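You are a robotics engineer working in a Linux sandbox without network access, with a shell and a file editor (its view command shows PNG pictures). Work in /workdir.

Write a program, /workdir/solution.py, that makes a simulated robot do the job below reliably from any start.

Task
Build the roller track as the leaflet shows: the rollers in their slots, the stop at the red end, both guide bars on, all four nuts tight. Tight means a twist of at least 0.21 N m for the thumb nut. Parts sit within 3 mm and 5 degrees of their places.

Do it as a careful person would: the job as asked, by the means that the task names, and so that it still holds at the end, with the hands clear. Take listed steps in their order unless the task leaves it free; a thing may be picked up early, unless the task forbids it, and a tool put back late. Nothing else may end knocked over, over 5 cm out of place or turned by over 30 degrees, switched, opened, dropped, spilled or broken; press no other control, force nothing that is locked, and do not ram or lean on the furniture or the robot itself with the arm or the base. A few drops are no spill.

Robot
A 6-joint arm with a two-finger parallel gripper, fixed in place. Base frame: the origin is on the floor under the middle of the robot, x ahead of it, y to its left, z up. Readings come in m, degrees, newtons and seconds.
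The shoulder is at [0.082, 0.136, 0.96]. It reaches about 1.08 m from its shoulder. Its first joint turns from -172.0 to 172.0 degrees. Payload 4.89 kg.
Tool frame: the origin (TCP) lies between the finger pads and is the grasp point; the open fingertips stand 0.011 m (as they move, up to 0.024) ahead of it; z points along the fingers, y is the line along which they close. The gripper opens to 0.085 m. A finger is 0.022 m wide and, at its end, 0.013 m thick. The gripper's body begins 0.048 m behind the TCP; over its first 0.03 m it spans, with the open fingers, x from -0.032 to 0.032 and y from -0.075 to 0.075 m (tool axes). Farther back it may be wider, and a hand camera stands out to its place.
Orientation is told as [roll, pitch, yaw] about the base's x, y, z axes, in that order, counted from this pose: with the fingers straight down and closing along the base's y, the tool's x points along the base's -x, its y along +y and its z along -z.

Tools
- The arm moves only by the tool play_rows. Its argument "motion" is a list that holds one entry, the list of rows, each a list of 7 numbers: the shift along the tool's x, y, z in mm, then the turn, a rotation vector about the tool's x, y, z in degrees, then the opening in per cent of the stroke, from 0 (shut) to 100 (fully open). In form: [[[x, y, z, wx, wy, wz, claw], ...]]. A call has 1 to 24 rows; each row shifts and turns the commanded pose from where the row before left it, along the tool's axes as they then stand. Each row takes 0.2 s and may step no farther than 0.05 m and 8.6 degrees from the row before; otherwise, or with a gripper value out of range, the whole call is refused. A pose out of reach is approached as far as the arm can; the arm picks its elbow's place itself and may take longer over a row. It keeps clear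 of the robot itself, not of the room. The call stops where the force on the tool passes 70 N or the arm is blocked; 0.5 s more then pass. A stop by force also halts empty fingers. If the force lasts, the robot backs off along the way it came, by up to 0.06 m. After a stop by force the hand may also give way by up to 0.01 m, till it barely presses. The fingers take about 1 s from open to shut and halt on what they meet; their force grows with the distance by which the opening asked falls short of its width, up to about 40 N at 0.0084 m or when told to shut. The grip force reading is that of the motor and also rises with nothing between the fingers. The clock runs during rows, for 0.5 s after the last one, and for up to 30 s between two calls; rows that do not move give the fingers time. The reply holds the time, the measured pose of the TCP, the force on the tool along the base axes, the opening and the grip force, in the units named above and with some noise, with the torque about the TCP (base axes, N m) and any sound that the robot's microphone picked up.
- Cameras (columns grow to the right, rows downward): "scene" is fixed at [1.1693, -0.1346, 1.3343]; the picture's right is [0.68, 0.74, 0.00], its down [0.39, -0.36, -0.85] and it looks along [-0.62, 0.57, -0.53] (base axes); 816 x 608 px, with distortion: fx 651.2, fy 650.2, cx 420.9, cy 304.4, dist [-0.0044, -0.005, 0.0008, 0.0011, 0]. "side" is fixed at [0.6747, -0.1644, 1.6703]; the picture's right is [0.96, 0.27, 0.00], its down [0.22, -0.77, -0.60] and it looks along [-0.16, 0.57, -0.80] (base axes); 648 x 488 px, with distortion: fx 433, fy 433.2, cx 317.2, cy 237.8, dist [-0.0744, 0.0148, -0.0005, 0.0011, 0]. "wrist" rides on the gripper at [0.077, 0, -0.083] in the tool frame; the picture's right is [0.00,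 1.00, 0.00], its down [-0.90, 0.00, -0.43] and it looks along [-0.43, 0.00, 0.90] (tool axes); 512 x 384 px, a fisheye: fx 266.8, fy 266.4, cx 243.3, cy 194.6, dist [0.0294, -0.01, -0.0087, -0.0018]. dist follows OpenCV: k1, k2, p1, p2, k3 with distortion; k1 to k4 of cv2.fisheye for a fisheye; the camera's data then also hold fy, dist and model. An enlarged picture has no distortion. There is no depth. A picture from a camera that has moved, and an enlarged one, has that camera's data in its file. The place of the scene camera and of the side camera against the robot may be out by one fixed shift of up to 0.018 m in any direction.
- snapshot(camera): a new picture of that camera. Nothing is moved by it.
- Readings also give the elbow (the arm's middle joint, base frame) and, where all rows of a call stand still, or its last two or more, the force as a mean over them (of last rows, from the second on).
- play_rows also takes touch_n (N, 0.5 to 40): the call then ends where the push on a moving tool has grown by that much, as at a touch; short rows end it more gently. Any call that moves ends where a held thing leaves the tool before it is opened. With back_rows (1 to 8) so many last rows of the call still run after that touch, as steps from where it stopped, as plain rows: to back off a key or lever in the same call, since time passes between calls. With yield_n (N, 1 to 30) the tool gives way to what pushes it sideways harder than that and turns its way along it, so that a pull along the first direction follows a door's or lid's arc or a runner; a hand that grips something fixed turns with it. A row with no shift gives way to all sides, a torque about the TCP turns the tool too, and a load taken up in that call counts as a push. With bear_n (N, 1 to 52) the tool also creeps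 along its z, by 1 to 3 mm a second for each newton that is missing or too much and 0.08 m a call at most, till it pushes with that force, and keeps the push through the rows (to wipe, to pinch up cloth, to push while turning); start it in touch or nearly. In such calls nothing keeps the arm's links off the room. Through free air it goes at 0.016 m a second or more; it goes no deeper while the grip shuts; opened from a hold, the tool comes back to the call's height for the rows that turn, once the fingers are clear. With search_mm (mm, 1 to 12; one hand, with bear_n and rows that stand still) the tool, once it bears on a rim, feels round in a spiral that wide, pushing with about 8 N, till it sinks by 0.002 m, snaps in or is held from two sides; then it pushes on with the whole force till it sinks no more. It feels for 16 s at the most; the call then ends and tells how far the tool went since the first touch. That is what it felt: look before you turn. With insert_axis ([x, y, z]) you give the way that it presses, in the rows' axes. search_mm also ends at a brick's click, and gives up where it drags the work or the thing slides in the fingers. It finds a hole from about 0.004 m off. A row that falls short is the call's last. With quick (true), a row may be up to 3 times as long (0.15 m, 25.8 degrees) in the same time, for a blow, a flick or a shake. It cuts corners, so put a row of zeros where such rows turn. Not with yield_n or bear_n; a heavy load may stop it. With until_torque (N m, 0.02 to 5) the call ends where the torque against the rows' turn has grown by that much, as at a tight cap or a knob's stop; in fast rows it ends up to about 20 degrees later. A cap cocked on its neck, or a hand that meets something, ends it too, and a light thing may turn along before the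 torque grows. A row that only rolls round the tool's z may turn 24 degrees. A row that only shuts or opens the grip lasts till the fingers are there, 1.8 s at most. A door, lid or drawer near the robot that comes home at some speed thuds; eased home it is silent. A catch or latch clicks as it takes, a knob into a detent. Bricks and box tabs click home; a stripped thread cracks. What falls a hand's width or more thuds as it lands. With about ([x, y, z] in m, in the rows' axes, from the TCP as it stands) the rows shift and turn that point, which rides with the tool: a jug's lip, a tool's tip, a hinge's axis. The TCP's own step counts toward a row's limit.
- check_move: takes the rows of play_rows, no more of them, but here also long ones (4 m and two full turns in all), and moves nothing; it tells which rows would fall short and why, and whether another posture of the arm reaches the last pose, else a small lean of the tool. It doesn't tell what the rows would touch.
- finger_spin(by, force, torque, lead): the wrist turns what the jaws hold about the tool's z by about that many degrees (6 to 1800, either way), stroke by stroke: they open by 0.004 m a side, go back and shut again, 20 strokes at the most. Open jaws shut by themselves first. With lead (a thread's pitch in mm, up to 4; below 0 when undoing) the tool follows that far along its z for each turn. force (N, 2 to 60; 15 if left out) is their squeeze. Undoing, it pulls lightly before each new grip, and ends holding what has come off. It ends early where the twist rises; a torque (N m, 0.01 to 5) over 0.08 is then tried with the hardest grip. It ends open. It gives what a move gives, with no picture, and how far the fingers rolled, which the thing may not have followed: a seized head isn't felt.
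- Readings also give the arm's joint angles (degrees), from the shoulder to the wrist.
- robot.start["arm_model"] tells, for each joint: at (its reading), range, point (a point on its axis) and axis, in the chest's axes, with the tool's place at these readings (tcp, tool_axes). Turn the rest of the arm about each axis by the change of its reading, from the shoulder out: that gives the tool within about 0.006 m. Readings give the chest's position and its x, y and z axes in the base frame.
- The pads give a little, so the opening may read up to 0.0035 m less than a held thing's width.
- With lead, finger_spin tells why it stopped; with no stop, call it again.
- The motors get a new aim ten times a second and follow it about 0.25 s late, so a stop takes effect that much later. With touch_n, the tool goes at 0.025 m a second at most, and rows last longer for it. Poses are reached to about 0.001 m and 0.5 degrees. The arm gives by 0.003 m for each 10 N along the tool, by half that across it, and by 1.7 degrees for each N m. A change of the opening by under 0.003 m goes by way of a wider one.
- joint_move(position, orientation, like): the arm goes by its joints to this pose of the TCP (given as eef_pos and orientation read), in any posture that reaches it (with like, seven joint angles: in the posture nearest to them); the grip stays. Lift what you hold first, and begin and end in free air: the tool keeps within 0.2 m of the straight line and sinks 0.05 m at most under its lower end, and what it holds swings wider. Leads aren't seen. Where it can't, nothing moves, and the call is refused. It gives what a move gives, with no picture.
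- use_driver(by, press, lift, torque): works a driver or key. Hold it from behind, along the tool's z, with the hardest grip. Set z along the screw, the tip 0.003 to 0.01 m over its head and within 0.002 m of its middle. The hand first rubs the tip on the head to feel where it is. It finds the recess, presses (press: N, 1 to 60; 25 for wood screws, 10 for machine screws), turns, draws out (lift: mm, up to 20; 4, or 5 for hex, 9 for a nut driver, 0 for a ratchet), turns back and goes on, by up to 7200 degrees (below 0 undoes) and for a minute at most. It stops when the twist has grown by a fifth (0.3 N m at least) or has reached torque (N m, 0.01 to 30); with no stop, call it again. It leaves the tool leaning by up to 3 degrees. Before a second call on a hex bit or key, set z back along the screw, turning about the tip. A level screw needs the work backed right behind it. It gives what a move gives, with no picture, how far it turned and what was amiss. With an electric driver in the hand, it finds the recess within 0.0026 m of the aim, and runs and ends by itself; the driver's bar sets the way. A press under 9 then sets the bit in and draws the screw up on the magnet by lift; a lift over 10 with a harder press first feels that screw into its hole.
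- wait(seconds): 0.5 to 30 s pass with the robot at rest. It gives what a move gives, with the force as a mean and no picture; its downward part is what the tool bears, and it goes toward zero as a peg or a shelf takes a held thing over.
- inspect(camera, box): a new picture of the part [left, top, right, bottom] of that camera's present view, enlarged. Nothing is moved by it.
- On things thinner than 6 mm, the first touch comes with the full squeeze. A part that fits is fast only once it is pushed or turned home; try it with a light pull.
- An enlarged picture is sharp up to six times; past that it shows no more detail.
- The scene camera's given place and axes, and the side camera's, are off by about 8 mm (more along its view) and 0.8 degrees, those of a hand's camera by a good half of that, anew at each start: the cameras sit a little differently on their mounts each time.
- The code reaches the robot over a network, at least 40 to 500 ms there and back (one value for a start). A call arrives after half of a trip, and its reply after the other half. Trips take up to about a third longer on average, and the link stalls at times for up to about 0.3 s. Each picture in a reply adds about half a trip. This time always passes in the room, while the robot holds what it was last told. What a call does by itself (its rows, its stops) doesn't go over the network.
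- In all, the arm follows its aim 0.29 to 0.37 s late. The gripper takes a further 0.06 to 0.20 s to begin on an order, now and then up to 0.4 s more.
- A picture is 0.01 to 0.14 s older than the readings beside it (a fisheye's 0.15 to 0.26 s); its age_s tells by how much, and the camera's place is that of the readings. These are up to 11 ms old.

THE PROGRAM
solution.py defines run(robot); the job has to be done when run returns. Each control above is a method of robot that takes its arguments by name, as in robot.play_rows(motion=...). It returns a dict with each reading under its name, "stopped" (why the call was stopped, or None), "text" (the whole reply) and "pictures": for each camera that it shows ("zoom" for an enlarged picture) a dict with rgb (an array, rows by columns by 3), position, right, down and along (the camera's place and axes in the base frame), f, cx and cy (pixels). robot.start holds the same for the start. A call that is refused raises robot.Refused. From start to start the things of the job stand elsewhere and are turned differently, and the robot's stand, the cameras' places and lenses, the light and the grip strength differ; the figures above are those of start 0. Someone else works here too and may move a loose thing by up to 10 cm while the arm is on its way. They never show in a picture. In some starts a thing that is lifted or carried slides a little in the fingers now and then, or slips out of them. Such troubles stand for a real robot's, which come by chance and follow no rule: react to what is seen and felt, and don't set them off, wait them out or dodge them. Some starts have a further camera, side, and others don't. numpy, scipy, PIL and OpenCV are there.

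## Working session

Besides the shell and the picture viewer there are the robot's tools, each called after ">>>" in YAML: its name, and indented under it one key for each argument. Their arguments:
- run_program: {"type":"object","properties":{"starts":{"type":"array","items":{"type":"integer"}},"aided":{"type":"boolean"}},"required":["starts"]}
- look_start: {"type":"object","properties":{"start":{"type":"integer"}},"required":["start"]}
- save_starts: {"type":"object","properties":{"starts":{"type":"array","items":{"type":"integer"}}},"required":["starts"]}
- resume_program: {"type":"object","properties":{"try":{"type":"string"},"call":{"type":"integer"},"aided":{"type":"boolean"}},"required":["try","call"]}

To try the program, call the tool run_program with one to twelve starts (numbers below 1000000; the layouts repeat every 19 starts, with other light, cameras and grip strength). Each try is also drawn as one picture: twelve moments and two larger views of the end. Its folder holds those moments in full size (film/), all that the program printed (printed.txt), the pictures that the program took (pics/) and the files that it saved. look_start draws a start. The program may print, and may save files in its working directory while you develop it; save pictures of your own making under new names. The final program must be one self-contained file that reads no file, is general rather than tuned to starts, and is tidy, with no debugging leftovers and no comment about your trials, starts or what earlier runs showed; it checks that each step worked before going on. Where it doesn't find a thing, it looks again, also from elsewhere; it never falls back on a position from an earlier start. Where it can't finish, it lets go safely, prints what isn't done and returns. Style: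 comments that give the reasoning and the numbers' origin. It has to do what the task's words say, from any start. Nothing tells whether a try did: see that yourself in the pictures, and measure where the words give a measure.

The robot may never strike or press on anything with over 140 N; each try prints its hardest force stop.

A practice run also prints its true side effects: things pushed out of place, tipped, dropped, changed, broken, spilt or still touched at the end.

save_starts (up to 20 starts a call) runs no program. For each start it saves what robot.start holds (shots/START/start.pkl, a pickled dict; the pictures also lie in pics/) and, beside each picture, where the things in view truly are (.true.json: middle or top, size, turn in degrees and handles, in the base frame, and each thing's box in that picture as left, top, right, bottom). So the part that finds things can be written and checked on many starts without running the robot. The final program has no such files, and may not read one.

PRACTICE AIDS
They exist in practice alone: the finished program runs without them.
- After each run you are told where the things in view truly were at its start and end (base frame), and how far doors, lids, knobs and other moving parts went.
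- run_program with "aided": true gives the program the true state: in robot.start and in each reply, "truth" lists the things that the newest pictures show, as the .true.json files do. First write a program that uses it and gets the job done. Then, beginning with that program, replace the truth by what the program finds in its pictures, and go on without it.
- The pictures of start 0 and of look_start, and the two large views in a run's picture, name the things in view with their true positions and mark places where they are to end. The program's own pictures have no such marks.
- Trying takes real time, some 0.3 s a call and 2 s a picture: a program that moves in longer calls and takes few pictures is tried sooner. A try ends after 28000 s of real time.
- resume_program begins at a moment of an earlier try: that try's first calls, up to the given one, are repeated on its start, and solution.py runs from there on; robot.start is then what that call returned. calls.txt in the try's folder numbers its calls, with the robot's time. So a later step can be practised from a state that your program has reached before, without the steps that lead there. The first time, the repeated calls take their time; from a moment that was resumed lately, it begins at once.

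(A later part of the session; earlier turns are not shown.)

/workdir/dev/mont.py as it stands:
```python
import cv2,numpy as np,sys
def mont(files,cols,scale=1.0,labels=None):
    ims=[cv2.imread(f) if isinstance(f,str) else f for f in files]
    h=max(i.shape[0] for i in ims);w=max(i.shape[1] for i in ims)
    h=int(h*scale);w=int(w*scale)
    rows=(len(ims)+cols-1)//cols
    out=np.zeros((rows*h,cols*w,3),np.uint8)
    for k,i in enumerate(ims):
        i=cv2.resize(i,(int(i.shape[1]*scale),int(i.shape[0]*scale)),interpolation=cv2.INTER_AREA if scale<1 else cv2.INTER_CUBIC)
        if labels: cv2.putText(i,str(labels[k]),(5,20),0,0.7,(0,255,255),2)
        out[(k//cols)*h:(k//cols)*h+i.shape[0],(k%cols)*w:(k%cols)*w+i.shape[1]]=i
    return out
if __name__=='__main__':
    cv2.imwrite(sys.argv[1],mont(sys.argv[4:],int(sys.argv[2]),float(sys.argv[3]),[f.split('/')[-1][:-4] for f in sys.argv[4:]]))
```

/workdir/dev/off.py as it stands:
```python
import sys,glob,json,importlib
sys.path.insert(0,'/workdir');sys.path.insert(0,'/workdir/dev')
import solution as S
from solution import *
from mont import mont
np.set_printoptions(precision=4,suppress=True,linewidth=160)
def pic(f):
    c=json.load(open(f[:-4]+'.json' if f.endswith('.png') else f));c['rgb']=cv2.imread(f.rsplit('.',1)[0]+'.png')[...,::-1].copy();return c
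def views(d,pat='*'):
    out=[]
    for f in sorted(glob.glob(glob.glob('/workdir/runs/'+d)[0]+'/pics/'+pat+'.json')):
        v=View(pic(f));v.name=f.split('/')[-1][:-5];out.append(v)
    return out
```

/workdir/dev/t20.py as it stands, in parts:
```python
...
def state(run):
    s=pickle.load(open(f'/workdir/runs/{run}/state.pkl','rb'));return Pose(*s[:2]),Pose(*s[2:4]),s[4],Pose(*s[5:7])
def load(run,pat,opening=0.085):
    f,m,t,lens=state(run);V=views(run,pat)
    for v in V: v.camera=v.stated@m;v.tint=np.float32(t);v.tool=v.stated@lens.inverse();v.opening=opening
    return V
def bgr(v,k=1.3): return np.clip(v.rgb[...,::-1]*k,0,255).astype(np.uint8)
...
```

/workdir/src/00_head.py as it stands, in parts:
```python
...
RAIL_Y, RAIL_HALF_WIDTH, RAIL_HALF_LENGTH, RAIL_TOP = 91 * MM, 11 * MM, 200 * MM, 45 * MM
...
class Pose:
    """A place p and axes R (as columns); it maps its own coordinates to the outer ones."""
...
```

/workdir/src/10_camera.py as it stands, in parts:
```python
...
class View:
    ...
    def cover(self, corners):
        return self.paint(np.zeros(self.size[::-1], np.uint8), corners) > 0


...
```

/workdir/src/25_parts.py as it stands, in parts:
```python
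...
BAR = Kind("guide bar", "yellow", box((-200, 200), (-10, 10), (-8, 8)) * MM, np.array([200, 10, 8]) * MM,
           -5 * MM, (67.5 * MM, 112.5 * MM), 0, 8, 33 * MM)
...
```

```bash
cd /workdir && cat src/60_job.py src/30_frame.py; cat dev/lg.sh; cat build.sh; ls src
```

```text
# ---------------------------------------------------------------------------- the job

NUT_OPENING = 2 * NUT.half[1] + 10 * MM
NUT_TOP = BAR_TOP + 2 * NUT.half[2]  # when it is screwed down
# The twists (N m) to reach in successive strokes. The task asks for 0.21, and the reading's noise
# may add 0.1. The pads slip at about 0.4, and a stroke in which they do only tightens the nut more.
TWISTS = (0.45, 0.4, 0.35, 0.32)


class Job(Picker):
    """Builds the parts in, in the leaflet's order."""

    def tool_for(self, place):
        """The tool pose that puts the held part in its place, the way round that has most room."""
        kind, held = self.load.kind, self.load.held
        obstacles = self.obstacles(kind, place)

        def cost(tool):
            gap = clearance(tool.local(obstacles), 2 * kind.half[1] + 6 * MM)
            turned = Rotation.from_matrix(self.arm.pose.R.T @ tool.R).magnitude()
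            return turned * kind.half[0] / 0.05 - min(gap / MM, 3) + 99 * (not self.arm.reaches(tool))

        return min((place.nudged([0, 0, 0, 0, 0, yaw]) @ held.inverse()
                    for yaw in range(0, 360, 15 if kind is NUT else 180)), key=cost)

    def measure_load(self):
        """Measures the held part anew, since it may have slid."""
        kind, held = self.load.kind, self.load.held
        if not self.holds(kind):
            raise Mishap("it has left the fingers")
        view = self.close_up(kind, self.arm.pose @ held)
        part = measure(kind, [view], view.tool @ held, [4, 0.5, 2, 0.01 if kind is ROLLER else 0.5, 6, 0.5])
        log("in hand", show(part and view.tool.inverse() @ part), self.arm.width / MM)  # DEV
        if kind is NUT and (part is None or np.linalg.norm(view.tool.local(part.p) - held.p) > 1.6 * MM):
            raise Mishap("it has slid, and its ring does not tell which way")
        if part is not None:
            self.load.held = view.tool.inverse() @ part

    def seat(self, place):
        """Lowers the held part into its place, and lets go."""
        arm, kind = self.arm, self.load.kind
        # It is measured where nothing of its own colour lies behind it.
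        aside = -unit(place.p - self.frame.p) * [1, 1, 0] * (0.06 if kind in (STOP, BAR) else 0.0)
        above = 0.03 if kind is NUT else 0.06
        for miss in ((0, 0), (0, 0), (1.5, 0), (-1.5, 0)):
            self.travel(self.tool_for(place).shifted(aside + above * UP))
            self.measure_load()
            tool = self.tool_for(place.nudged([*miss, 0, 0, 0, 0]))
            arm.move(tool.raised(above), tool.raised(kind.entry), stride=15 * MM)
            arm.settle(tool.raised(kind.entry))
            arm.feel(tool.raised(-3 * MM), 5)
            log("seat", (arm.pose.p - tool.p) @ self.frame.R / MM, arm.force, np.array(arm.reply["ft_torque"]), arm.reply["stopped"] and "touched")  # DEV
            enough = tool.p[2] + (1.5 if kind is NUT else 4) * MM  # a rim would hold it 7 mm higher
            if kind is NUT and arm.pose.p[2] > enough:  # the bore has only 1 mm of play
                arm.search(3.5 * MM)
                log("search", (arm.pose.p - tool.p) @ self.frame.R / MM, arm.force, arm.reply["stopped"])  # DEV
            if arm.pose.p[2] < enough:
                return self.release()
            arm.move(arm.pose.raised(kind.entry), stride=15 * MM)
        raise Mishap("it does not go into its place")

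    def shows(self, view, kind, place):
        """Whether this view shows such a part in this place."""
        if kind is NUT:
            nut = slide_to_ring(view, place)
            log("shows nut", show(nut and place.inverse() @ nut))  # DEV
            return nut is not None and np.linalg.norm(nut.p - place.p) < 4 * MM
        cover = ndimage.binary_erosion(view.cover(place(kind.body)), iterations=2) & ~view.hidden
        filled = ndimage.binary_fill_holes(view.colours[kind.colour])[cover]
        log("shows", kind.name, len(filled), float(filled.mean()))  # DEV
        return len(filled) > 100 and filled.mean() > 0.75

    def sits(self, kind, place):
        """Whether the part just let go lies properly."""
        view = self.close_up(kind, place)
        if kind is not ROLLER:
            return self.shows(view, kind, place)
        # An end that rests on a rail tilts a roller by 4 degrees and lifts it by 6 mm.
        roller, _ = fit_part(kind, [view], place, [3, 3, 6, 0.01, 4, 3])
        log("sits roller", show(roller and place.inverse() @ roller))  # DEV
        return (roller is not None and np.all(np.abs(place.local(roller.p)) < [6 * MM, 3 * MM, 6 * MM])
                and np.linalg.norm(swing(roller.R[:, 0], place.R[:, 0])) < 3)

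    def over_stud(self, place, tips, yaw):
        """The tool upright round a nut, its tips at this height; yaw 0 shuts along the frame."""
        x, y, _ = self.frame.local(place.p)
        point = self.frame([x, y, tips + tip_reach(2 * NUT.half[1])])
        tools = [Pose(point, tool_axes(heading(self.frame.R[:, 1]) + yaw + half)) for half in (0, 180)]
        return min(tools, key=lambda tool: abs(self.arm.posture(tool)[1]))

    def come_down(self, tool):
        """Lowers the open fingers round the nut on a stud."""
        self.arm.grip(NUT_OPENING)
        self.travel(tool.raised(0.03))
        self.arm.feel(tool, 4)
        if self.arm.pose.p[2] - tool.p[2] > 3 * MM:
            raise Mishap("the fingers do not go round it")
        self.arm.settle(tool)

    def run_down(self, place):
        """Spins a nut down until it meets the bar; that takes six turns."""
        arm = self.arm
        near_stop = self.frame.local(place.p)[0] > 0  # there the fingers sweep over the stop
        tool = self.over_stud(place, (STOP_TOP if near_stop else BAR_TOP + 5 * MM) + 1.5 * MM, 0)
        self.come_down(tool)
        for _ in range(8):  # in stages, since the tool follows the thread down
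            stopped = arm.spin(450)
            log("spin", (arm.pose.p - tool.p) @ self.frame.R / MM, split(arm.pose.R)[0], arm.reply["fingers rolled"], stopped, self.true_nut(place))  # DEV
            if stopped:
                break
            arm.settle(Pose(tool.p, tool_axes(split(arm.pose.R)[0])))
        arm.grip(NUT_OPENING)
        arm.back_off(30 * MM)

    def true_nut(self, place):  # DEV
        return [(t["centre"][2], t["yaw"]) for t in self.arm.reply.get("truth", []) if t["name"] == "thumb nut" and np.linalg.norm(t["centre"] - place.p) < 0.03]  # DEV

    def turn_tight(self, place):
        """Turns a nut on with a deep, hard grip; says if the twist was reached.

        The fingers keep to the quarter turn in which they clear the stop.
        """
        arm, tight = self.arm, False
        tool = self.over_stud(place, BAR_TOP + 3 * MM, 45 * np.sign(self.frame.local(place.p)[1]) + 30)
        self.come_down(tool)
        for twist in TWISTS:
            arm.settle(tool)
            arm.grip(0.0)
            if not self.holds(NUT):
                raise Mishap("it is not on its stud")
            tight = arm.turn_until(48, twist)
            log("turn", twist, tight, wrap(split(tool.R)[0] - split(arm.pose.R)[0]), arm.reply["finger_force"], self.true_nut(place))  # DEV
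            arm.play([[0, 0, 0, 0, 0, 2]] * 6)  # the hand springs back a little at the stop
            arm.grip(NUT_OPENING)
            if tight:
                break
        arm.back_off(30 * MM)
        return tight

    def nut_top(self, place):
        """How high the top of a nut is, by touch."""
        tool = self.over_stud(place, NUT_TOP, 0)
        self.arm.grip(0.0)
        self.travel(tool.raised(0.02))
        self.arm.feel(tool.raised(-3 * MM), 3)
        top = self.frame.local(self.arm.pose.p)[2] - tip_reach(0.0)
        self.arm.back_off(30 * MM)
        log("nut top", top / MM, self.true_nut(place))  # DEV
        return top

    def tighten(self, place):
        """A nut is tight only if it also lies on the bar: a jammed one resists just as well."""
        log("START", self.true_nut(place))  # DEV
        for _ in range(3):
            self.run_down(place)
            if self.turn_tight(place) and abs(self.nut_top(place) - NUT_TOP) < 1 * MM:
                return
        raise Failure("a thumb nut does not go tight")

    def empty_hand(self):
        arm = self.arm
        arm.play([np.zeros(6)] * 3)
        if self.load is not None and arm.width > 5 * MM:
            kind = self.load.kind
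            self.loose.get(kind, []).append(self.set_down())
        self.load = None
        arm.grip(max(arm.width + 6 * MM, arm.claw / 100 * FULL_OPENING))
        arm.move(self.aloft(arm.pose), stride=15 * MM)

    def build_in(self, kind, place):
        set_on = place.raised(THREAD_START - BAR_TOP) if kind is NUT else place
        seated = False
        for attempt in range(8):
            try:
                if attempt:
                    self.empty_hand()
                    self.survey()  # wherever the part is now, it has to be found again
                if not (seated and kind is NUT and self.nut_top(place) > NUT_TOP - 2 * MM):
                    seated = False
                    self.fetch(kind, place)
                    self.seat(set_on)
                    seated = True
                    if not self.sits(kind, set_on):
                        raise Mishap("it does not sit in its place")
                if kind is NUT:
                    self.tighten(place)
                log("BUILT", kind.name, self.arm.reply["time_s"])  # DEV
                return self.built.append((kind, place))
            except Mishap as mishap:
                log("MISHAP", str(mishap)[:50], show(self.frame.inverse() @ self.arm.pose), self.arm.width / MM, self.arm.reply["time_s"])  # DEV
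                print(f"Beginning again with a {kind.name}: {mishap}")
        raise Failure(f"a {kind.name} could not be built in")

    def look_over(self):
        """Looks at all that is built in, and strikes off what is no longer in its place."""
        self.arm.grip(FULL_OPENING)
        views = [self.look_at([x, 0, 0], 0.28, 0, 0) for x in (-0.135, 0, 0.135)]
        self.built = [(kind, place) for kind, place in self.built if self.shows(
            min(views, key=lambda view: np.linalg.norm(view.camera.p - place.p)), kind, place)]

    def steps(self):
        """The parts and their places, in the leaflet's order."""
        # Each four rollers go in from the middle outward, so none is carried over the others.
        axle = SLOT_FLOOR + 4 * MM
        steps = [(ROLLER, self.place(x, 0, axle, 90)) for x in (*SLOT_X[3::-1], *SLOT_X[4:8])]
        steps += [(STOP, self.place(SLOT_X[8], 0, STOP_TOP - STOP.half[2], 90))]
        steps += [(BAR, self.place(0, y, BAR_TOP - BAR.half[2], 0)) for y in (-RAIL_Y, RAIL_Y)]
        return steps + [(NUT, self.place(x, y, NUT_TOP - NUT.half[2], 0))
                        for x in (STUD_X, -STUD_X) for y in (RAIL_Y, -RAIL_Y)]

    def build(self):
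        self.find_frame()
        self.survey()
        steps = self.steps()
        for count in (9, 11, 15):  # before the bars cover them, before the nuts, and at the end
            for _ in range(3):
                for step in steps[:count]:
                    if step not in self.built:
                        self.build_in(*step)
                self.look_over()
                if len(self.built) == count:
                    break
            else:
                raise Failure("the parts do not stay in their places")

    def give_up(self, reason):
        missing = [kind.name for kind in [ROLLER] * 8 + [STOP] + [BAR] * 2 + [NUT] * 4]
        for kind, _ in self.built:
            missing.remove(kind.name)
        print(f"Not finished: {reason}. Still to be built in: {', '.join(missing)}.")
        log("FAILED", reason)  # DEV
        if self.frame is not None:
            with suppress(Failure, Mishap, self.robot.Refused):
                self.empty_hand()


def run(robot):
    job = Job(robot)
    try:
        job.build()
    except (Failure, Mishap, robot.Refused) as reason:
        job.give_up(reason)
# ---------------------------------------------------------------------------- the frame

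def frame_boxes():
    """The rails' teeth and the cross pieces, each as (x from, x to, y from, y to, height)."""
    mouth = 6 * MM  # half a slot's width at the top of its chamfers
    starts = [-RAIL_HALF_LENGTH, *(SLOT_X + mouth)]
    ends = [*(SLOT_X - mouth), RAIL_HALF_LENGTH]
    teeth = [(x0, x1, y - RAIL_HALF_WIDTH, y + RAIL_HALF_WIDTH, RAIL_TOP)
             for y in (-RAIL_Y, RAIL_Y) for x0, x1 in zip(starts, ends)]
    return teeth, [(x - half, x + half, -RAIL_INNER, RAIL_INNER, top) for x, half, top in CROSS_PIECES]


def frame_edges(view, frame):
    """Points on the frame's outline against the bench in this view, and their outward normals.

    A side that faces away from the camera ends in its top edge, any other at the bench.
    """
    teeth, crosses = frame_boxes()
    edges = [([x, y, top], [0, side, 0]) for x0, x1, y0, y1, top in teeth
             for y, side in ((y0, -1), (y1, 1)) for x in np.linspace(x0, x1, 6)[1:-1]
             if abs(y) > RAIL_Y or not any(c0 < x < c1 for c0, c1, *_ in crosses)]
    edges += [([x, y, top], [side, 0, 0]) for x0, x1, y0, y1, top in crosses
              for x, side in ((x0, -1), (x1, 1)) for y in np.linspace(y0, y1, 26)[2:-2]]
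    points, normals = np.array(edges, float).swapaxes(0, 1)
    points[:, 2] *= np.sum((points - frame.local(view.camera.p)) * normals, axis=1) > 0
    seen = view.sees(frame(points), 8)
    return points[seen], normals[seen]


def edge_contrast(view, frame, places, gap):
    """For places near the frame's, how many edge points are lighter gap mm outside than inside."""
    points, normals = frame_edges(view, frame)
    if len(points) < 40:
        return np.zeros(len(places))
    green = view.rgb[..., 1]  # red is dark in it; yellow must be no lighter than the bench
    grey = np.log(np.minimum(green, np.percentile(green, 70)).astype(np.float32) + 10)
    outer, inner = (sample(grey, view.project([place(points + side * gap * MM * normals)
                                               for place in places])) for side in (1, -1))
    return np.tanh((outer - inner) / 0.3).sum(axis=1)


def align_frame(view, frame, gap, shifts, heights, yaws):
    """Of these shifts (mm) and turns of the frame, the one with most contrast, and that."""
    places = [frame.nudged([x, y, z, 0, 0, yaw])
              for x, y, z, yaw in itertools.product(shifts, shifts, heights, yaws)]
    contrast = edge_contrast(view, frame, places, gap)
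    return places[np.argmax(contrast)], contrast.max()


def spot_frame(view):
    """The frame as it appears in one picture from above, or None.

    Any red strip may be its cross piece; the right one has the frame's edges running from it.
    The height is left free: it takes up the camera's error along its view.
    """
    x, _, top = CROSS_PIECES[-1]
    steps = np.arange(-3, 4)
    found = []
    for strip in strips(view, "red", BENCH_HEIGHT + top, 2 * RAIL_INNER, 24 * MM):
        for side in (-90, 90):
            R = turn(UP, heading(strip.R[:, 0]) + side)
            guess = Pose([*strip.p[:2], BENCH_HEIGHT] - x * R[:, 0], R)
            found.append(align_frame(view, guess, 8, 7 * steps, (-10, 0, 10), 2 * steps))
    frame, contrast = max(found, key=lambda entry: entry[1], default=(None, 0.0))
    if contrast < 120:  # of about 250 edge points
        return None
    for gap in (5, 3):
        frame, _ = align_frame(view, frame, gap, gap * steps / 2, gap * steps[1:-1], gap * steps / 8)
    return frame


def crisp_edges(view, frame):
    """The frame's top edges that hide the shade at their foot: points, directions, normals."""
    points, normals = frame_edges(view, frame)
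    crisp = np.sum(unit(points - frame.local(view.camera.p)) * normals, axis=1) > 0.22
    return points[crisp], np.cross(UP, normals[crisp]), normals[crisp]


def finger_edges():
    """The same for the outline of the wide open pads, in the tool's axes."""
    inner, tip, half = 41.9, 9.2, 9.5  # mm, as the rounded pads show in calibrated pictures
    edges = []
    for side in (-1, 1):
        edges += [([half, side * y, tip], [0, 1, 0], [0, 0, 1]) for y in inner + np.arange(2.0, 5.1)]
        edges += [([x, side * inner, tip], [1, 0, 0], [0, -side, 0]) for x in np.arange(-6, 7, 2.0)]
        edges += [([-half, side * inner, z], [0, 0, 1], [0, -side, 0]) for z in tip - np.arange(5, 32, 3.0)]
    points, along, normals = np.array(edges).swapaxes(0, 1)
    return points * MM, along, normals


def match_edges(view, body, edges, reach):
    """For points on the edges of a dark body, the nearby step from dark to light.

    Gives the points in the body's axes, the pixels found and the edges' normals there.
    """
    points, along, normals = edges
    pixels = view.project(body(points))
    across = unit(view.project(body(points + along * MM)) - pixels)[:, ::-1] * [1, -1]
    outward = view.project(body(points + normals * MM)) - pixels
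    across *= np.sign(np.sum(across * outward, axis=1))[:, None]
    span = max(3, int(reach * view.focal[0] / np.linalg.norm(view.camera.p - body.p)))
    steps = np.arange(-span, span + 1)
    green = cv2.GaussianBlur(view.rgb[..., 1].astype(np.float32), (0, 0), 1.0)  # red is dark here
    lines = pixels[:, None] + across[:, None] * steps[:, None]
    profile = sample(green, lines)
    slope = np.gradient(profile, axis=1)
    peak = np.argmax(slope[:, 1:-1] * np.exp(-(steps[1:-1] / span) ** 2), axis=1) + 1
    rows = np.arange(len(points))
    before, top, after = (slope[rows, peak + k] for k in (-1, 0, 1))
    offset = steps[peak] + 0.5 * (after - before) / np.maximum(2 * top - before - after, 1e-3)
    good = (top > 0.07 * profile[rows, peak]) & (top > 3) & (top >= np.maximum(before, after))
    good &= view.inside(lines[:, 0]) & view.inside(lines[:, -1])
    return points[good], (pixels + across * offset[:, None])[good], across[good]


def calibrate(views, apparent, bench):
    """Fits the frame's place and the wrist camera's mounting error to the edges in the views.

    apparent is the frame as it shows with the hand turned as in the first view; views turned
    against that set the camera's error apart from the frame's place, and the near fingers set
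    its shift apart from its tilt. Gives the frame, the camera's true pose within its stated
    one, and the share of the frame's edge points that agree to 0.4 mm.
    """
    def unpack(x):
        return frame.nudged([x[0], x[1], 0, 0, 0, x[2]]), ORIGIN.nudged(x[3:9])

    def misses(x, matches):
        place, mount = unpack(x)
        found = []
        for view, body, points, pixels, normals in matches:
            points = (body or place)(points)
            miss = np.sum((view.project(points, view.stated @ mount) - pixels) * normals, axis=1)
            distance = np.linalg.norm(points - view.stated.p, axis=1)
            found.append((miss + x[9]) / view.focal[0] * distance / MM)  # blur fattens dark things
        return np.concatenate(found)

    # A first guess: the sideways error of the camera that fits all the views at once.
    first = views[0].tool.R
    errors = box(np.arange(-21, 22, 1.5) * MM, np.arange(-21, 22, 1.5) * MM, (apparent.p[2] - bench,))
    contrast = sum(edge_contrast(view, apparent, [apparent.shifted((first - view.tool.R) @ error)
                                                  for error in errors], 3) for view in views)
    shift = first @ errors[np.argmax(contrast)]
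    frame = apparent.shifted(shift)
    x = np.array([0, 0, 0, *shift @ views[0].stated.R / MM, 0, 0, 0, 0])
    # The mounting is good to about 5 mm and half a degree, which holds it where views don't.
    spread = np.array([99, 99, 99, 5, 5, 5, 0.5, 0.5, 0.5, 0.3])
    for reach in (5, 3, 3, 2, 1.5):
        place, mount = unpack(x)
        for view in views:
            view.camera = view.stated @ mount
        edges = [crisp_edges(view, place) for view in views]
        matches = [(view, None, *match_edges(view, place, crisp, reach * MM)) for view, crisp in zip(views, edges)]
        fingers = [(view, view.tool, *match_edges(view, view.tool, finger_edges(), reach * MM))
                   for view in views if reach < 5]
        for scale in (reach / 2, reach / 8):
            x = least_squares(lambda x: np.concatenate([soften(misses(x, matches + fingers), scale),
                                                        0.2 * x / spread]), x, max_nfev=30).x
    return *unpack(x), np.sum(np.abs(misses(x, matches)) < 0.4) / sum(len(points) for points, *_ in edges)
#!/bin/bash
# digest of the logs: only what is unusual
for d in "$@"; do python3 - $d <<'P'
import sys,re
L=open(sys.argv[1]+'/log.txt').read().split('\n');n=1;out=[];past=[];ff=0
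def nums(s): return [float(x) for x in re.findall(r'-?\d+\.?\d*(?:e[-+]\d+)?',s)]
lift=None;trials=0
for l in L:
    w=l.split(' ')[0];v=nums(l);add=lambda t=l:out.append(f'#{n} '+t)
    if w=='BUILT': n+=1
    elif w=='START': y0=v[1] if v else None;turns=[]
    elif w=='turn': turns.append('%d'%v[1]);ff=v[2]
    elif w=='nut':
        past.append('%.1f/%s/%s'%(v[0],'+'.join(turns),'%d'%((y0-v[2])%360) if y0 is not None and len(v)>2 else '?'))
    elif w=='sits':
        if 'None' in l or abs(v[2])>3.8 or abs(v[4])>2.2 or abs(v[0])>3.5: add()
    elif w=='shows':
        if 'None' in l or ('nut' not in l and v[-1]<.88) or ('nut' in l and max(map(abs,v[:2]))>2): add()
    elif w=='lifted': lift=v
    elif w=='in':
        if 'None' in l or abs(v[0]-lift[0])>2 or abs(v[2]-lift[2])>2.8 or abs(v[4]-lift[4])>2.5: add(l+' was '+str(lift[:5]))
    elif w in('seat','search'):
        if abs(v[2])>2 or w=='search': add(w+' '+str(v[:3]))
    elif w=='take:':
        if 'touched' in l: add('take '+str(v[:3]))
    elif l.startswith('  trial'): trials+=1
    elif w in('locate','near'):
        if 'None' in l or 'False' in l or trials>1: add(l+f' t{trials}')
        trials=0
    elif w=='frame': out.append('agree %.2f'%v[-1])
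    elif w=='survey': add(l[:20])
    elif w in('drag','empty'): add(l[:50])
    elif w.isupper(): add()
print('==',sys.argv[1],'built',n-1,'top/turns/past',*past,'grip',ff)
print(' | '.join(re.sub(r' +',' ',o).replace(',','')[:150] for o in out[:50]))
P
done
#!/bin/bash
# usage: build.sh [final] [probe.py]  -> solution.py
cd /workdir
python3 - "$@" <<'P'
import glob,sys
args=sys.argv[1:];final='final' in args;args=[a for a in args if a!='final']
parts=[open(f).read().strip('\n') for f in sorted(glob.glob('src/*.py'))+args]
s='\n\n\n'.join(parts)+'\n'
if final:
    s=''.join(l for l in s.splitlines(True) if not l.rstrip().endswith('# DEV'))
    while '\n\n\n\n' in s: s=s.replace('\n\n\n\n','\n\n\n')
open('solution.py','w').write(s)
P
python3 -m py_compile solution.py
00_head.py
10_camera.py
20_arm.py
25_parts.py
30_frame.py
40_room.py
50_bench.py
55_pick.py
60_job.py
```

>>> run_program:
  starts: [2,11]
  aided: true

```text
start 2: the program ran to its end; ended at 3219 s after 1156 calls; force stops 0; side effects: none; picture: runs/025_start2/film.png
truly, at the start (base frame, m): track roller middle [0.119, 0.794, 0.752], turned 144.0 degrees; track roller middle [0.186, 0.702, 0.766], turned -49.0 degrees; track roller middle [0.223, 0.66, 0.766], turned -49.0 degrees; track roller middle [0.281, 0.577, 0.752], turned -40.0 degrees; track roller middle [0.681, 0.241, 0.766], turned -43.0 degrees; track roller middle [0.722, 0.203, 0.766], turned -43.0 degrees; track roller middle [0.763, 0.165, 0.766], turned -43.0 degrees; track roller middle [0.804, 0.127, 0.766], turned -43.0 degrees; end stop middle [0.446, 0.847, 0.761], turned -16.0 degrees; guide bar middle [0.599, 0.61, 0.748], turned 139.0 degrees; guide bar middle [0.532, 0.552, 0.748], turned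 -50.0 degrees; thumb nut middle [0.709, 0.372, 0.749], turned -108.0 degrees; thumb nut middle [0.848, 0.347, 0.749], turned -178.0 degrees; thumb nut middle [0.78, 0.427, 0.749], turned -30.0 degrees; thumb nut middle [0.907, 0.226, 0.749], turned -130.0 degrees; roller holder middle [0.204, 0.681, 0.755], turned -49.0 degrees
truly, at the end (base frame, m): track roller middle [0.329, 0.569, 0.776], turned 135.0 degrees; track roller middle [0.36, 0.536, 0.776], turned -45.0 degrees; track roller middle [0.392, 0.505, 0.776], turned -45.0 degrees; track roller middle [0.424, 0.473, 0.776], turned -45.0 degrees; track roller middle [0.456, 0.442, 0.776], turned -45.0 degrees; track roller middle [0.486, 0.409, 0.776], turned -45.0 degrees; track roller middle [0.519, 0.378, 0.776], turned -45.0 degrees; track roller middle [0.552, 0.346, 0.776], turned -45.0 degrees; end stop middle [0.584, 0.314, 0.793], turned -45.0 degrees; guide bar middle [0.392, 0.378, 0.793], turned 135.0 degrees; guide bar middle [0.52, 0.506, 0.793], turned -45.0 degrees; thumb nut middle [0.632, 0.395, 0.81], turned 154.0 degrees; thumb nut middle [0.409, 0.618, 0.81], turned 141.0 degrees; thumb nut middle [0.503, 0.266, 0.81], turned -145.0 degrees; thumb nut middle [0.28, 0.489, 0.81], turned -170.0 degrees; roller holder middle [0.743, 0.184, 0.755], turned -43.0 degrees
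Beginning again with a guide bar: stopped in row 5: the held thing left the tool; the commanded pose is now the measured one
Not finished: no loose guide bar was found that could be picked up. Still to be built in: guide bar, thumb nut, thumb nut.

start 11: the program ran to its end; ended at 2301 s after 881 calls; force stops 7, the hardest at 110 N; side effects: none; picture: runs/025_start11/film.png
truly, at the start (base frame, m): track roller middle [0.031, 0.817, 0.752], turned -68.0 degrees; track roller middle [0.029, 0.661, 0.766], turned -48.0 degrees; track roller middle [0.066, 0.62, 0.766], turned -48.0 degrees; track roller middle [0.104, 0.579, 0.766], turned -48.0 degrees; track roller middle [0.457, 0.183, 0.766], turned -44.0 degrees; track roller middle [0.498, 0.144, 0.766], turned -44.0 degrees; track roller middle [0.538, 0.105, 0.766], turned -44.0 degrees; track roller middle [0.676, 0.132, 0.752], turned 161.0 degrees; end stop middle [0.258, 0.832, 0.761], turned -80.0 degrees; guide bar middle [0.416, 0.585, 0.748], turned -45.0 degrees; guide bar middle [0.35, 0.576, 0.748], turned -46.0 degrees; thumb nut middle [0.551, 0.334, 0.749], turned -152.0 degrees; thumb nut middle [0.509, 0.309, 0.749], turned -44.0 degrees; thumb nut middle [0.65, 0.259, 0.749], turned 85.0 degrees; thumb nut middle [0.737, 0.312, 0.749], turned 140.0 degrees; roller holder middle [0.518, 0.125, 0.755], turned -44.0 degrees
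truly, at the end (base frame, m): track roller middle [0.152, 0.534, 0.776], turned -45.0 degrees; track roller middle [0.183, 0.502, 0.776], turned -45.0 degrees; track roller middle [0.215, 0.47, 0.776], turned -45.0 degrees; track roller middle [0.248, 0.438, 0.776], turned -45.0 degrees; track roller middle [0.279, 0.406, 0.776], turned -45.0 degrees; track roller middle [0.311, 0.375, 0.776], turned -45.0 degrees; track roller middle [0.344, 0.343, 0.776], turned -45.0 degrees; track roller middle [0.375, 0.31, 0.776], turned 135.0 degrees; end stop middle [0.407, 0.28, 0.793], turned -45.0 degrees; guide bar middle [0.215, 0.343, 0.793], turned -45.0 degrees; guide bar middle [0.345, 0.471, 0.793], turned -45.0 degrees; thumb nut middle [0.326, 0.231, 0.81], turned 94.0 degrees; thumb nut middle [0.455, 0.36, 0.81], turned -173.0 degrees; thumb nut middle [0.232, 0.582, 0.81], turned 48.0 degrees; thumb nut middle [0.104, 0.454, 0.81], turned 97.0 degrees; roller holder middle [0.518, 0.125, 0.755], turned -44.0 degrees
Beginning again with a guide bar: stopped in row 4: the force on the tool passed its limit at 70 N (the readings are from after the stop); the commanded pose is now the measured one
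Beginning again with a guide bar: stopped in row 3: the force on the tool passed its limit at 70 N (the readings are from after the stop); the commanded pose is now the measured one
Beginning again with a guide bar: stopped in row 3: the force on the tool passed its limit at 70 N (the readings are from after the stop); the commanded pose is now the measured one
Beginning again with a guide bar: stopped in row 3: the force on the tool passed its limit at 70 N (the readings are from after the stop); the commanded pose is now the measured one
Beginning again with a guide bar: stopped in row 3: the force on the tool passed its limit at 70 N (the readings are from after the stop); the commanded pose is now the measured one
Beginning again with a guide bar: stopped in row 4: the force on the tool passed its limit at 70 N (the readings are from after the stop); the commanded pose is now the measured one
Beginning again with a guide bar: stopped in row 3: the force on the tool passed its limit at 110 N (the readings are from after the stop); the commanded pose is now the measured one
Beginning again with a guide bar: stopped in row 4: the held thing left the tool; the commanded pose is now the measured one
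Not finished: a guide bar could not be built in. Still to be built in: guide bar, thumb nut, thumb nut.
```

```bash
cd /workdir && dev/lg.sh runs/025_*; tail -30 runs/025_start2/log.txt | cut -c1-220
```

```text
== runs/025_start11 built 15 top/turns/past 78.9/31/100 79.1/32/40 79.2/30/38 78.9/31/44 grip 41.0
agree 0.68 | #1 survey [8 1 2 4]  | #4 locate roller True [-464.6 115.1 20.0] [0.0 0.0 67.1] [-464.9 114.2 12.5] [0.0 0.0 67.1] t3 | #6 locate roller True [340.5 -25.2 20.0] [0.0 0.0 91.1] [340.8 -31.2 26.3] [0.0 0.1 91.2] t3 | #7 locate roller True [396.5 -24.2 20.0] [0.0 0.0 91.1] [396.9 -30.1 26.1] [-0.0 -0.1 91.2] t3 | #8 locate roller True [474.4 87.0 20.0] [0.0 0.0 115.8] [475.3 85.8 12.5] [0.0 0.0 115.8] t3 | #8 take [-1.02 0.2 -24.69] | #8 locate roller True [474.5 87.2 20.0] [0.0 0.0 115.8] [475.3 85.7 12.5] [0.0 0.0 115.9] t3 | #8 take [0.38 -0.04 -24.71] | #8 locate roller True [474.9 86.6 20.0] [0.0 0.0 116.0] [475.2 85.9 12.5] [0.0 0.0 115.8] t3 | #10 locate guide bar False [-29.9 223.1 8.0] [0.0 0.0 0.4] [-28.4 224.2 10.0] [0.0 0.0 0.5] t6 | #10 near None grasp [0.0 0.0 26.7] [180.0 0.0 180.0] 28.0 t0 | #11 locate guide bar False [-70.3 169.3 8.0] [0.0 0.0 -1.1] [-68.8 167.9 13.8] [2.8 -0.8 -1.0] t6 | #11 empty 0.0 | #11 seat [-0.0 0.38 2.61] | #12 shows guide bar 1562 0.86 | #12 seat [-0.02 0.14 5.6] | #12 search [0.26 -0.57 -0.6] | #16 shows guide bar 1276 0.55 | #16 shows nut None | #16 shows nut None | #16 survey [0 0 1 1]  | #16 locate guide bar True [-0.4 -91.2 8.0] [0.0 0.0 179.3] [18.1 -89.7 52.6] [1.6 -0.1 179.9] t6 | #16 near None grasp [67.5 2.3 18.2] [172.0 0.0 -0.0] 32.0 t0 | #16 locate guide bar True [18.0 -83.0 8.0] [0.0 0.0 0.8] [-3.2 -90.4 54.6] [-0.9 -0.4 -0.1] t6 | #16 FORCE ['fetch' 'pick' 'back_off' 'move' 'play' '_note'] 2209.2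 | #16 MISHAP stopped in row 4: the force on the tool passed its [68.9 -90.1 74.8] [179.1 -0.3 0.0] 20.0 2209.2 | #16 SET DOWN [177.8 169.1 8.0] [0.0 0.0 0.0] [245.1 169.1 26.8] [180.0 -0.0 -0.0] | #16 FORCE ['empty_hand' 'set_down' 'travel' 'move' 'play' '_note'] 2212.6 | #16 MISHAP stopped in row 3: the force on the tool passed its [68.7 -89.8 76.0] [179.2 -0.3 0.0] 20.0 2212.6 | #16 SET DOWN [177.8 169.1 8.0] [0.0 0.0 0.0] [245.1 169.1 26.8] [180.0 -0.0 -0.0] | #16 FORCE ['empty_hand' 'set_down' 'travel' 'move' 'play' '_note'] 2216.0 | #16 MISHAP stopped in row 3: the force on the tool passed its [68.8 -89.9 79.0] [179.2 -0.2 0.0] 20.0 2216.0 | #16 SET DOWN [177.8 169.1 8.0] [0.0 0.0 0.0] [245.1 169.1 26.8] [180.0 -0.0 -0.0] | #16 FORCE ['empty_hand' 'set_down' 'travel' 'move' 'play' '_note'] 2219.4 | #16 MISHAP stopped in row 3: the force on the tool passed its [69.0 -90.0 80.3] [179.5 -0.2 0.0] 20.0 2219.4 | #16 SET DOWN [177.8 169.1 8.0] [0.0 0.0 0.0] [245.1 169.1 26.8] [180.0 -0.0 -0.0] | #16 FORCE ['empty_hand' 'set_down' 'travel' 'move' 'play' '_note'] 2222.7 | #16 MISHAP stopped in row 3: the force on the tool passed its [68.4 -91.6 85.1] [179.4 -0.1 0.0] 0.0 2222.7 | #16 survey [0 0 1 1]  | #16 locate guide bar True [0.2 -91.1 8.0] [0.0 0.0 179.2] [18.5 -89.5 53.3] [1.7 -0.1 179.9] t3 | #16 FORCE ['fetch' 'pick' 'back_off' 'move' 'play' '_note'] 2288.3 | #16 MISHAP stopped in row 4: the force on the tool passed its [68.6 -91.9 72.2] [-175.1 0.7 -0.1] 21.0 2288.3 | #16 SET DOWN [177.8 169.1 8.0] [0.0 0.0 180.0] [244.8 169.1 26.5] [180.0 0.1 0.0] | #16 FORCE ['empty_hand' 'set_down' 'travel' 'move' 'play' '_note'] 2292.1 | #16 MISHAP stopped in row 3: the force on the tool passed its [68.5 -91.8 79.6] [-176.1 0.8 0.0] 19.8 2292.1 | #16 SET DOWN [177.8 169.1 8.0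] [0.0 0.0 180.0] [244.8 169.1 26.5] [180.0 0.1 0.0] | #16 MISHAP stopped in row 4: the held thing left the tool; th [68.7 -95.1 129.5] [-176.5 0.7 0.0] 0.0 2296.0 | #16 FAILED a guide bar could not be built in
== runs/025_start2 built 15 top/turns/past 79.1/33/38 79.1/32/40 79.1/47+0/40 79.0/28/41 grip 37.8
agree 0.60 | #1 survey [8 1 2 4]  | #1 locate roller True [-219.1 -27.2 20.0] [0.0 0.0 95.3] [-219.0 -28.6 12.5] [0.0 0.0 94.9] t3 | #1 take [-0.51 1.6 -1.0] | #1 in hand [37.8 -0.1 18.2] [-180.0 -0.5 179.9] 24.2 was [40.5 -0.0 17.7 180.0 -0.2] | #1 seat [-0.14 0.77 15.38] | #1 in hand [37.6 -0.1 18.1] [-180.0 -1.0 179.9] 24.2 was [40.5 -0.0 17.7 180.0 -0.2] | #1 seat [0.57 0.88 15.7] | #1 in hand [37.2 -0.2 17.5] [-180.0 -0.7 179.9] 24.2 was [40.5 -0.0 17.7 180.0 -0.2] | #4 locate roller True [-487.6 11.8 20.0] [0.0 0.0 99.0] [-487.2 9.7 12.5] [0.0 0.0 98.9] t3 | #6 locate roller True [357.1 24.0 20.0] [0.0 0.0 92.1] [357.4 19.0 25.8] [-0.0 0.1 92.0] t3 | #7 locate roller True [413.2 27.2 20.0] [0.0 0.0 91.9] [413.5 21.0 26.2] [0.0 0.2 92.0] t3 | #8 locate roller True [469.0 29.6 20.0] [0.0 0.0 91.9] [469.3 23.1 26.1] [0.0 0.1 92.1] t3 | #11 locate guide bar False [-25.8 130.2 8.0] [0.0 0.0 -5.1] [-25.2 132.0 10.0] [0.0 0.0 -5.0] t2 | #11 drag [ 2.43 27.89 0. ] [-0.98 0.39 -3.19] [-0.1 | #11 drag [ 2.43 27.89 0. ] [ 3.4 28.29 -0.09] [-2.3 | #11 locate guide bar False [-19.3 158.0 8.0] [0.0 0.0 -5.9] [-20.2 157.1 14.8] [5.8 -0.4 -5.9] t6 | #11 empty 0.2 | #16 shows guide bar 930 0.57 | #16 shows nut None | #16 shows nut None | #16 survey [0 1 1 1]  | #16 locate guide bar True [-1.5 -93.5 8.0] [0.0 0.0 0.7] [0.6 -91.1 53.0] [-1.8 -0.1 0.2] t6 | #16 MISHAP stopped in row 5: the held thing left the tool; th [-67.8 -98.5 114.2] [173.0 -0.3 -179.6] 0.2 2380.8 | #16 survey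 [0 0 1 1]  | #16 locate guide bar True [-1.9 -93.8 8.0] [0.0 0.0 0.7] [0.2 -91.1 52.8] [-1.4 -0.2 0.2] t3 | #16 empty 22.4 | #16 locate guide bar True [0.2 -91.2 8.0] [0.0 0.0 -179.2] [44.0 -91.0 52.2] [0.9 0.2 -179.9] t6 | #16 near None grasp [-112.5 2.3 18.2] [-172.0 0.0 -180.0] 32.0 t0 | #16 locate guide bar False [44.0 -89.7 8.0] [0.0 0.0 -179.2] None t6 | #16 survey [0 0 1 1]  | #16 locate guide bar True [-0.3 -92.8 8.0] [0.0 0.0 0.8] [-34.2 -91.2 52.6] [-2.0 -0.2 0.2] t6 | #16 near None grasp [67.5 -2.3 18.2] [-172.0 0.0 -0.0] 32.0 t0 | #16 locate guide bar True [-34.2 -90.6 8.0] [0.0 0.0 179.3] [-15.2 -91.2 52.0] [1.0 0.1 -179.9] t6 | #16 drag [ 0.1 -48. 0. ] [ 0.21 -46.76 -15.84] [- | #16 locate guide bar True [-15.2 -91.8 8.0] [0.0 0.0 -179.3] [9.7 -91.0 51.8] [0.9 0.2 -179.9] t3 | #16 drag [ 0.11 -48. 0. ] [ 0.39 -48.39 -15.02] | #16 locate guide bar True [9.8 -90.3 8.0] [0.0 0.0 179.3] [43.0 -91.1 51.9] [0.9 0.4 -179.8] t6 | #16 near None grasp [-112.5 2.3 18.2] [-172.0 0.0 -180.0] 32.0 t0 | #16 locate guide bar False [43.0 -89.5 8.0] [0.0 0.0 -179.1] None t6 | #16 locate guide bar True [-30.0 -93.7 8.0] [0.0 0.0 0.7] [-53.6 -91.0 53.9] [-0.5 -0.5 0.2] t6 | #16 near None grasp [67.5 -2.3 18.2] [-172.0 0.0 -0.0] 32.0 t0 | #16 locate guide bar True [-53.6 -91.7 8.0] [0.0 0.0 -179.3] [-36.1 -91.1 51.9] [1.4 0.2 -179.9] t3 | #16 drag [ 0.12 -48. 0. ] [ 0.1 -46.75 -14.42] | #16 locate guide bar True [-36.1 -90.5 8.0] [0.0 0.0 179.3] [-0.0 -91.0 52.6] [1.7 -0.0 -180.0] t6 | #16 drag [ 4.0e-02 -4.8e+01 0.0e+00] [ -0.09 -47.17 - | #16 locate guide bar True [-0.0 -91.6 8.0] [0.0 0.0 -179.2] [44.3 -91.1 52.1] [1.4 0.2 -179.9] t6 | #16 drag [ 0.11 -48. 0. ] [ -0.11 -48.53 -17.3 ] | #16 locate guide bar False [44.2 -89.6 8.0] [0.0 0.0 -179.2] None t6 | #16 survey [0 0 1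 1] 
contact_force: [0.4, 0.3, 0.3]
ft_torque: [-0.02, 0.0, 0.01]
grip_width: 0.0
finger_force: 29.2
joint angles: [26.4, 14.7, 0.0, 130.3, 144.9, 89.8, 161.2]
elbow: [0.1542, 0.0546, 1.3711]
joints allow a turn about the to
  trial True 0.0 0 inf
  trial False 0.0 0 inf
  trial True 0.02 0 inf
  trial False 0.02 0 inf
  trial True 0.04 0 inf
  trial False 0.04 0 inf
locate guide bar False [42.0 -90.5 8.0] [0.0 0.0 -179.3] None
  trial True 0.0 0 inf
  trial False 0.0 0 0.68
  trial True 0.02 0 0.45
  trial False 0.02 0 0.48
  trial True 0.04 0 0.45
  trial False 0.04 0 0.46
locate guide bar True [-28.8 -94.0 8.0] [0.0 0.0 0.7] [-53.9 -91.0 53.8] [-1.2 -0.3 0.2]
near None grasp [-67.5 -2.3 18.2] [172.0 0.0 -180.0] 32.0
  trial True 0.0 0 inf
  trial False 0.0 0 inf
  trial True 0.02 0 inf
  trial False 0.02 0 inf
  trial True 0.04 0 inf
  trial False 0.04 0 inf
locate guide bar False [-53.9 -93.3 8.0] [0.0 0.0 0.8] None
FAILED no loose guide bar was found that could be picked up
```

View /workdir/runs/025_start2/film.png

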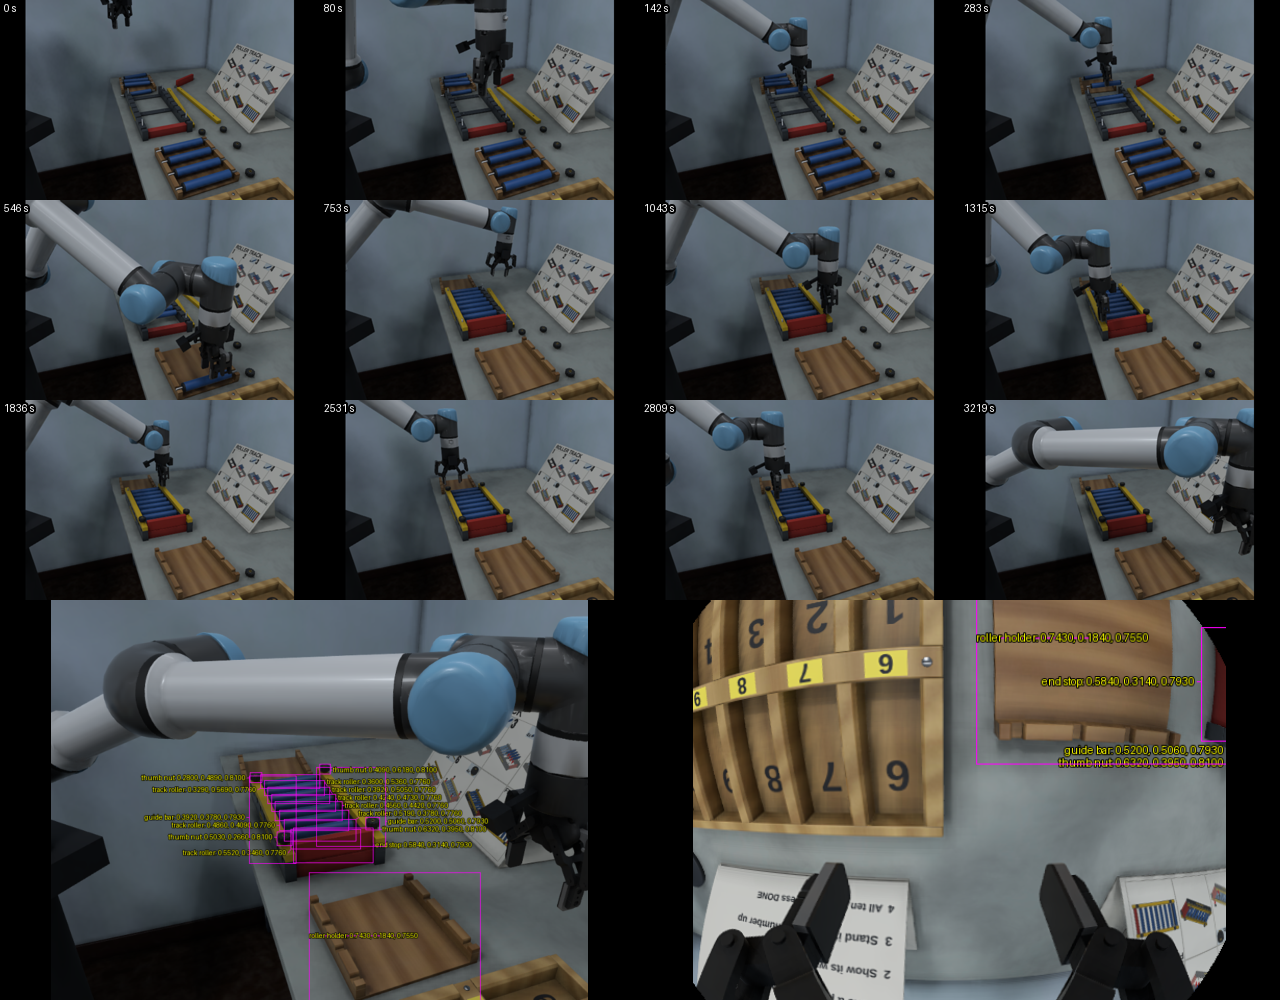

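```bash
cd /workdir && grep -n "shows\|BUILT\|ring" runs/025_start2/log.txt | sed -n '/BUILT thumb/,$p' | tail -42 | cut -c1-150 | head -60; grep -n "snapshot" runs/025_start2/calls.txt | awk -F: '{print $2}' | sed -n '60,110p' | cut -c1-80 | tr '\n' ';'; ls runs/025_start2/pics | wc -l; cat dev/t20.py
```

```text
191:BUILT thumb nut 1240.0
192:ring 0.53 1.0
193:ring 0.52 1.0
195:ring 0.93 1.0
199:ring 0.95 1.0
202:ring 0.94 1.0
203:shows nut [0.5 0.2 0.0] [0.0 0.0 0.0]
212:BUILT thumb nut 1595.2
213:ring 0.56 1.0
214:ring 0.54 1.0
216:ring 0.94 1.0
220:ring 0.94 1.0
223:ring 0.94 1.0
224:shows nut [-0.3 0.3 0.0] [0.0 0.0 0.0]
234:BUILT thumb nut 1964.9
235:ring 0.54 1.0
236:ring 0.51 1.0
238:ring 0.94 1.0
242:ring 0.95 1.0
245:ring 0.94 1.0
246:shows nut [-0.3 0.4 0.0] [0.0 0.0 0.0]
255:BUILT thumb nut 2304.4
256:shows roller 4007 1.0
257:shows roller 4051 1.0
258:shows roller 4142 1.0
259:shows roller 4039 1.0
260:shows roller 4061 1.0
261:shows roller 3970 1.0
262:shows roller 4014 1.0
263:shows roller 4104 1.0
264:shows end stop 4455 1.0
265:shows guide bar 930 0.57
266:shows guide bar 8501 0.89
267:ring 0.5 1.0
268:shows nut [0.0 0.0 0.0] [0.0 0.0 0.0]
269:ring 0.0 0.0
270:shows nut None
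271:ring 0.54 1.0
272:shows nut [0.3 -0.1 0.0] [0.0 0.0 0.0]
273:ring 0.0 0.0
274:shows nut None
817 2342.6 s snapshot;819 2347.2 s snapshot;822 2356.5 s snapshot;824 2359.2 s snapshot;839 2394.1 s snapshot;841 2398.2 s snapshot;843 2403.1 s snapshot;845 2407.7 s snapshot;847 2412.1 s snapshot;849 2416.7 s snapshot;852 2426.1 s snapshot;854 2428.8 s snapshot;868 2466.1 s snapshot;870 2468.8 s snapshot;876 2484.0 s snapshot;878 2486.7 s snapshot;881 2499.5 s snapshot;883 2503.7 s snapshot;885 2508.5 s snapshot;887 2513.3 s snapshot;889 2517.8 s snapshot;891 2522.4 s snapshot;894 2531.6 s snapshot;896 2534.2 s snapshot;903 2553.6 s snapshot;905 2556.3 s snapshot;914 2586.4 s snapshot;916 2589.1 s snapshot;929 2632.2 s snapshot;931 2634.8 s snapshot;937 2649.1 s snapshot;939 2651.7 s snapshot;942 2663.6 s snapshot;945 2669.7 s snapshot;948 2676.2 s snapshot;951 2683.8 s snapshot;953 2686.6 s snapshot;960 2706.0 s snapshot;962 2708.7 s snapshot;971 2737.3 s snapshot;973 2740.0 s snapshot;982 2770.1 s snapshot;984 2772.8 s snapshot;996 2816.1 s snapshot;998 2818.8 s snapshot;1001 2830.2 s snapshot;1004 2837.2 s snapshot;1007 2844.6 s snapshot;1010 2852.3 s snapshot;1013 2860.6 s snapshot;1016 2868.8 s snapshot;436
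from off import *
import pickle,sys
def state(run):
    s=pickle.load(open(f'/workdir/runs/{run}/state.pkl','rb'));return Pose(*s[:2]),Pose(*s[2:4]),s[4],Pose(*s[5:7])
def load(run,pat,opening=0.085):
    f,m,t,lens=state(run);V=views(run,pat)
    for v in V: v.camera=v.stated@m;v.tint=np.float32(t);v.tool=v.stated@lens.inverse();v.opening=opening
    return V
def bgr(v,k=1.3): return np.clip(v.rgb[...,::-1]*k,0,255).astype(np.uint8)
def dots(im,px,col=(0,255,0),r=1):
    for p in px: cv2.circle(im,(int(np.clip(p[0],-99,999)+.5),int(np.clip(p[1],-99,999)+.5)),r,col,-1)
    return im
if __name__=='__main__':
    run=sys.argv[1];f,m,t,lens=state(run);Z=load(run,'*zoom');ims=[]
    for v in Z[:6]:
        im=dots(bgr(v),v.project(f(frame_edges(v,f)[0])),(0,0,255));ims.append(dots(im,match_edges(v,f,1.5*MM)[1]))
    ims+=[bgr(v) for v in Z[6:8]]
    cv2.imwrite('../view/a.png',mont(ims,4,0.85))
```

```bash
cd /workdir && grep -n "snapshot" runs/025_start2/calls.txt | awk -F: '{print $2}' | awk '$2>2290 && $2<2345' | tr '\n' ';'; ls runs/025_start2/pics | sed -n '1,3p'; cat dev/off.py; ls runs/025_start2/pics | grep png | tr '\n' ' ' | cut -c2000-3200
```

```text
802 2310.9 s snapshot;804 2314.5 s snapshot;806 2318.4 s snapshot;809 2324.5 s snapshot;811 2328.8 s snapshot;813 2333.6 s snapshot;815 2338.2 s snapshot;817 2342.6 s snapshot;000_scene.json
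000_scene.png
000_side.json
import sys,glob,json,importlib
sys.path.insert(0,'/workdir');sys.path.insert(0,'/workdir/dev')
import solution as S
from solution import *
from mont import mont
np.set_printoptions(precision=4,suppress=True,linewidth=160)
def pic(f):
    c=json.load(open(f[:-4]+'.json' if f.endswith('.png') else f));c['rgb']=cv2.imread(f.rsplit('.',1)[0]+'.png')[...,::-1].copy();return c
def views(d,pat='*'):
    out=[]
    for f in sorted(glob.glob(glob.glob('/workdir/runs/'+d)[0]+'/pics/'+pat+'.json')):
        v=View(pic(f));v.name=f.split('/')[-1][:-5];out.append(v)
    return out
98_zoom.png 409_zoom.png 412_wrist.png 414_wrist.png 424_wrist.png 426_wrist.png 437_wrist.png 440_wrist.png 443_wrist.png 446_zoom.png 456_wrist.png 458_wrist.png 461_zoom.png 474_zoom.png 484_zoom.png 488_wrist.png 490_wrist.png 492_wrist.png 495_wrist.png 497_wrist.png 500_zoom.png 508_zoom.png 519_zoom.png 588_wrist.png 590_wrist.png 594_zoom.png 606_zoom.png 616_zoom.png 684_wrist.png 686_wrist.png 689_zoom.png 697_zoom.png 707_zoom.png 786_wrist.png 788_wrist.png 791_zoom.png 804_zoom.png 814_zoom.png 872_wrist.png 874_wrist.png 876_wrist.png 879_wrist.png 881_wrist.png 883_wrist.png 885_wrist.png 887_wrist.png 889_wrist.png 892_wrist.png 894_wrist.png 897_zoom.png 909_wrist.png 911_wrist.png 914_wrist.png 916_wrist.png 918_wrist.png 920_wrist.png 923_wrist.png 925_wrist.png 929_zoom.png 939_wrist.png 941_wrist.png 944_zoom.png 947_wrist.png 949_wrist.png 952_wrist.png 954_wrist.png 956_wrist.png 958_wrist.png 960_wrist.png 962_wrist.png 966_wrist.png 968_wrist.png 972_zoom.png 975_wrist.png 977_wrist.png 986_wrist.png 988_wrist.png 
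```

```bash
cd /workdir/dev && cat > t30.py <<'E'
from t20 import *
run='025_start2';f,m,t,lens=state(run)
V=load(run,'87[246]_wrist')
ims=[]
for v in V:
    im=bgr(v,1.5)
    for y in (-RAIL_Y,RAIL_Y):
        pl=Pose(f([0,y,0.053]),f.R)
        c=v.cover(pl(BAR.body));e=c&~ndimage.binary_erosion(c);im[e]=(0,0,255)
    e=v.hidden&~ndimage.binary_erosion(v.hidden);im[e]=(0,255,0)
    ims.append(im)
cv2.imwrite('../view/a.png',mont(ims,3,0.9))
E
python3 t30.py
```

```text
(no output)
```

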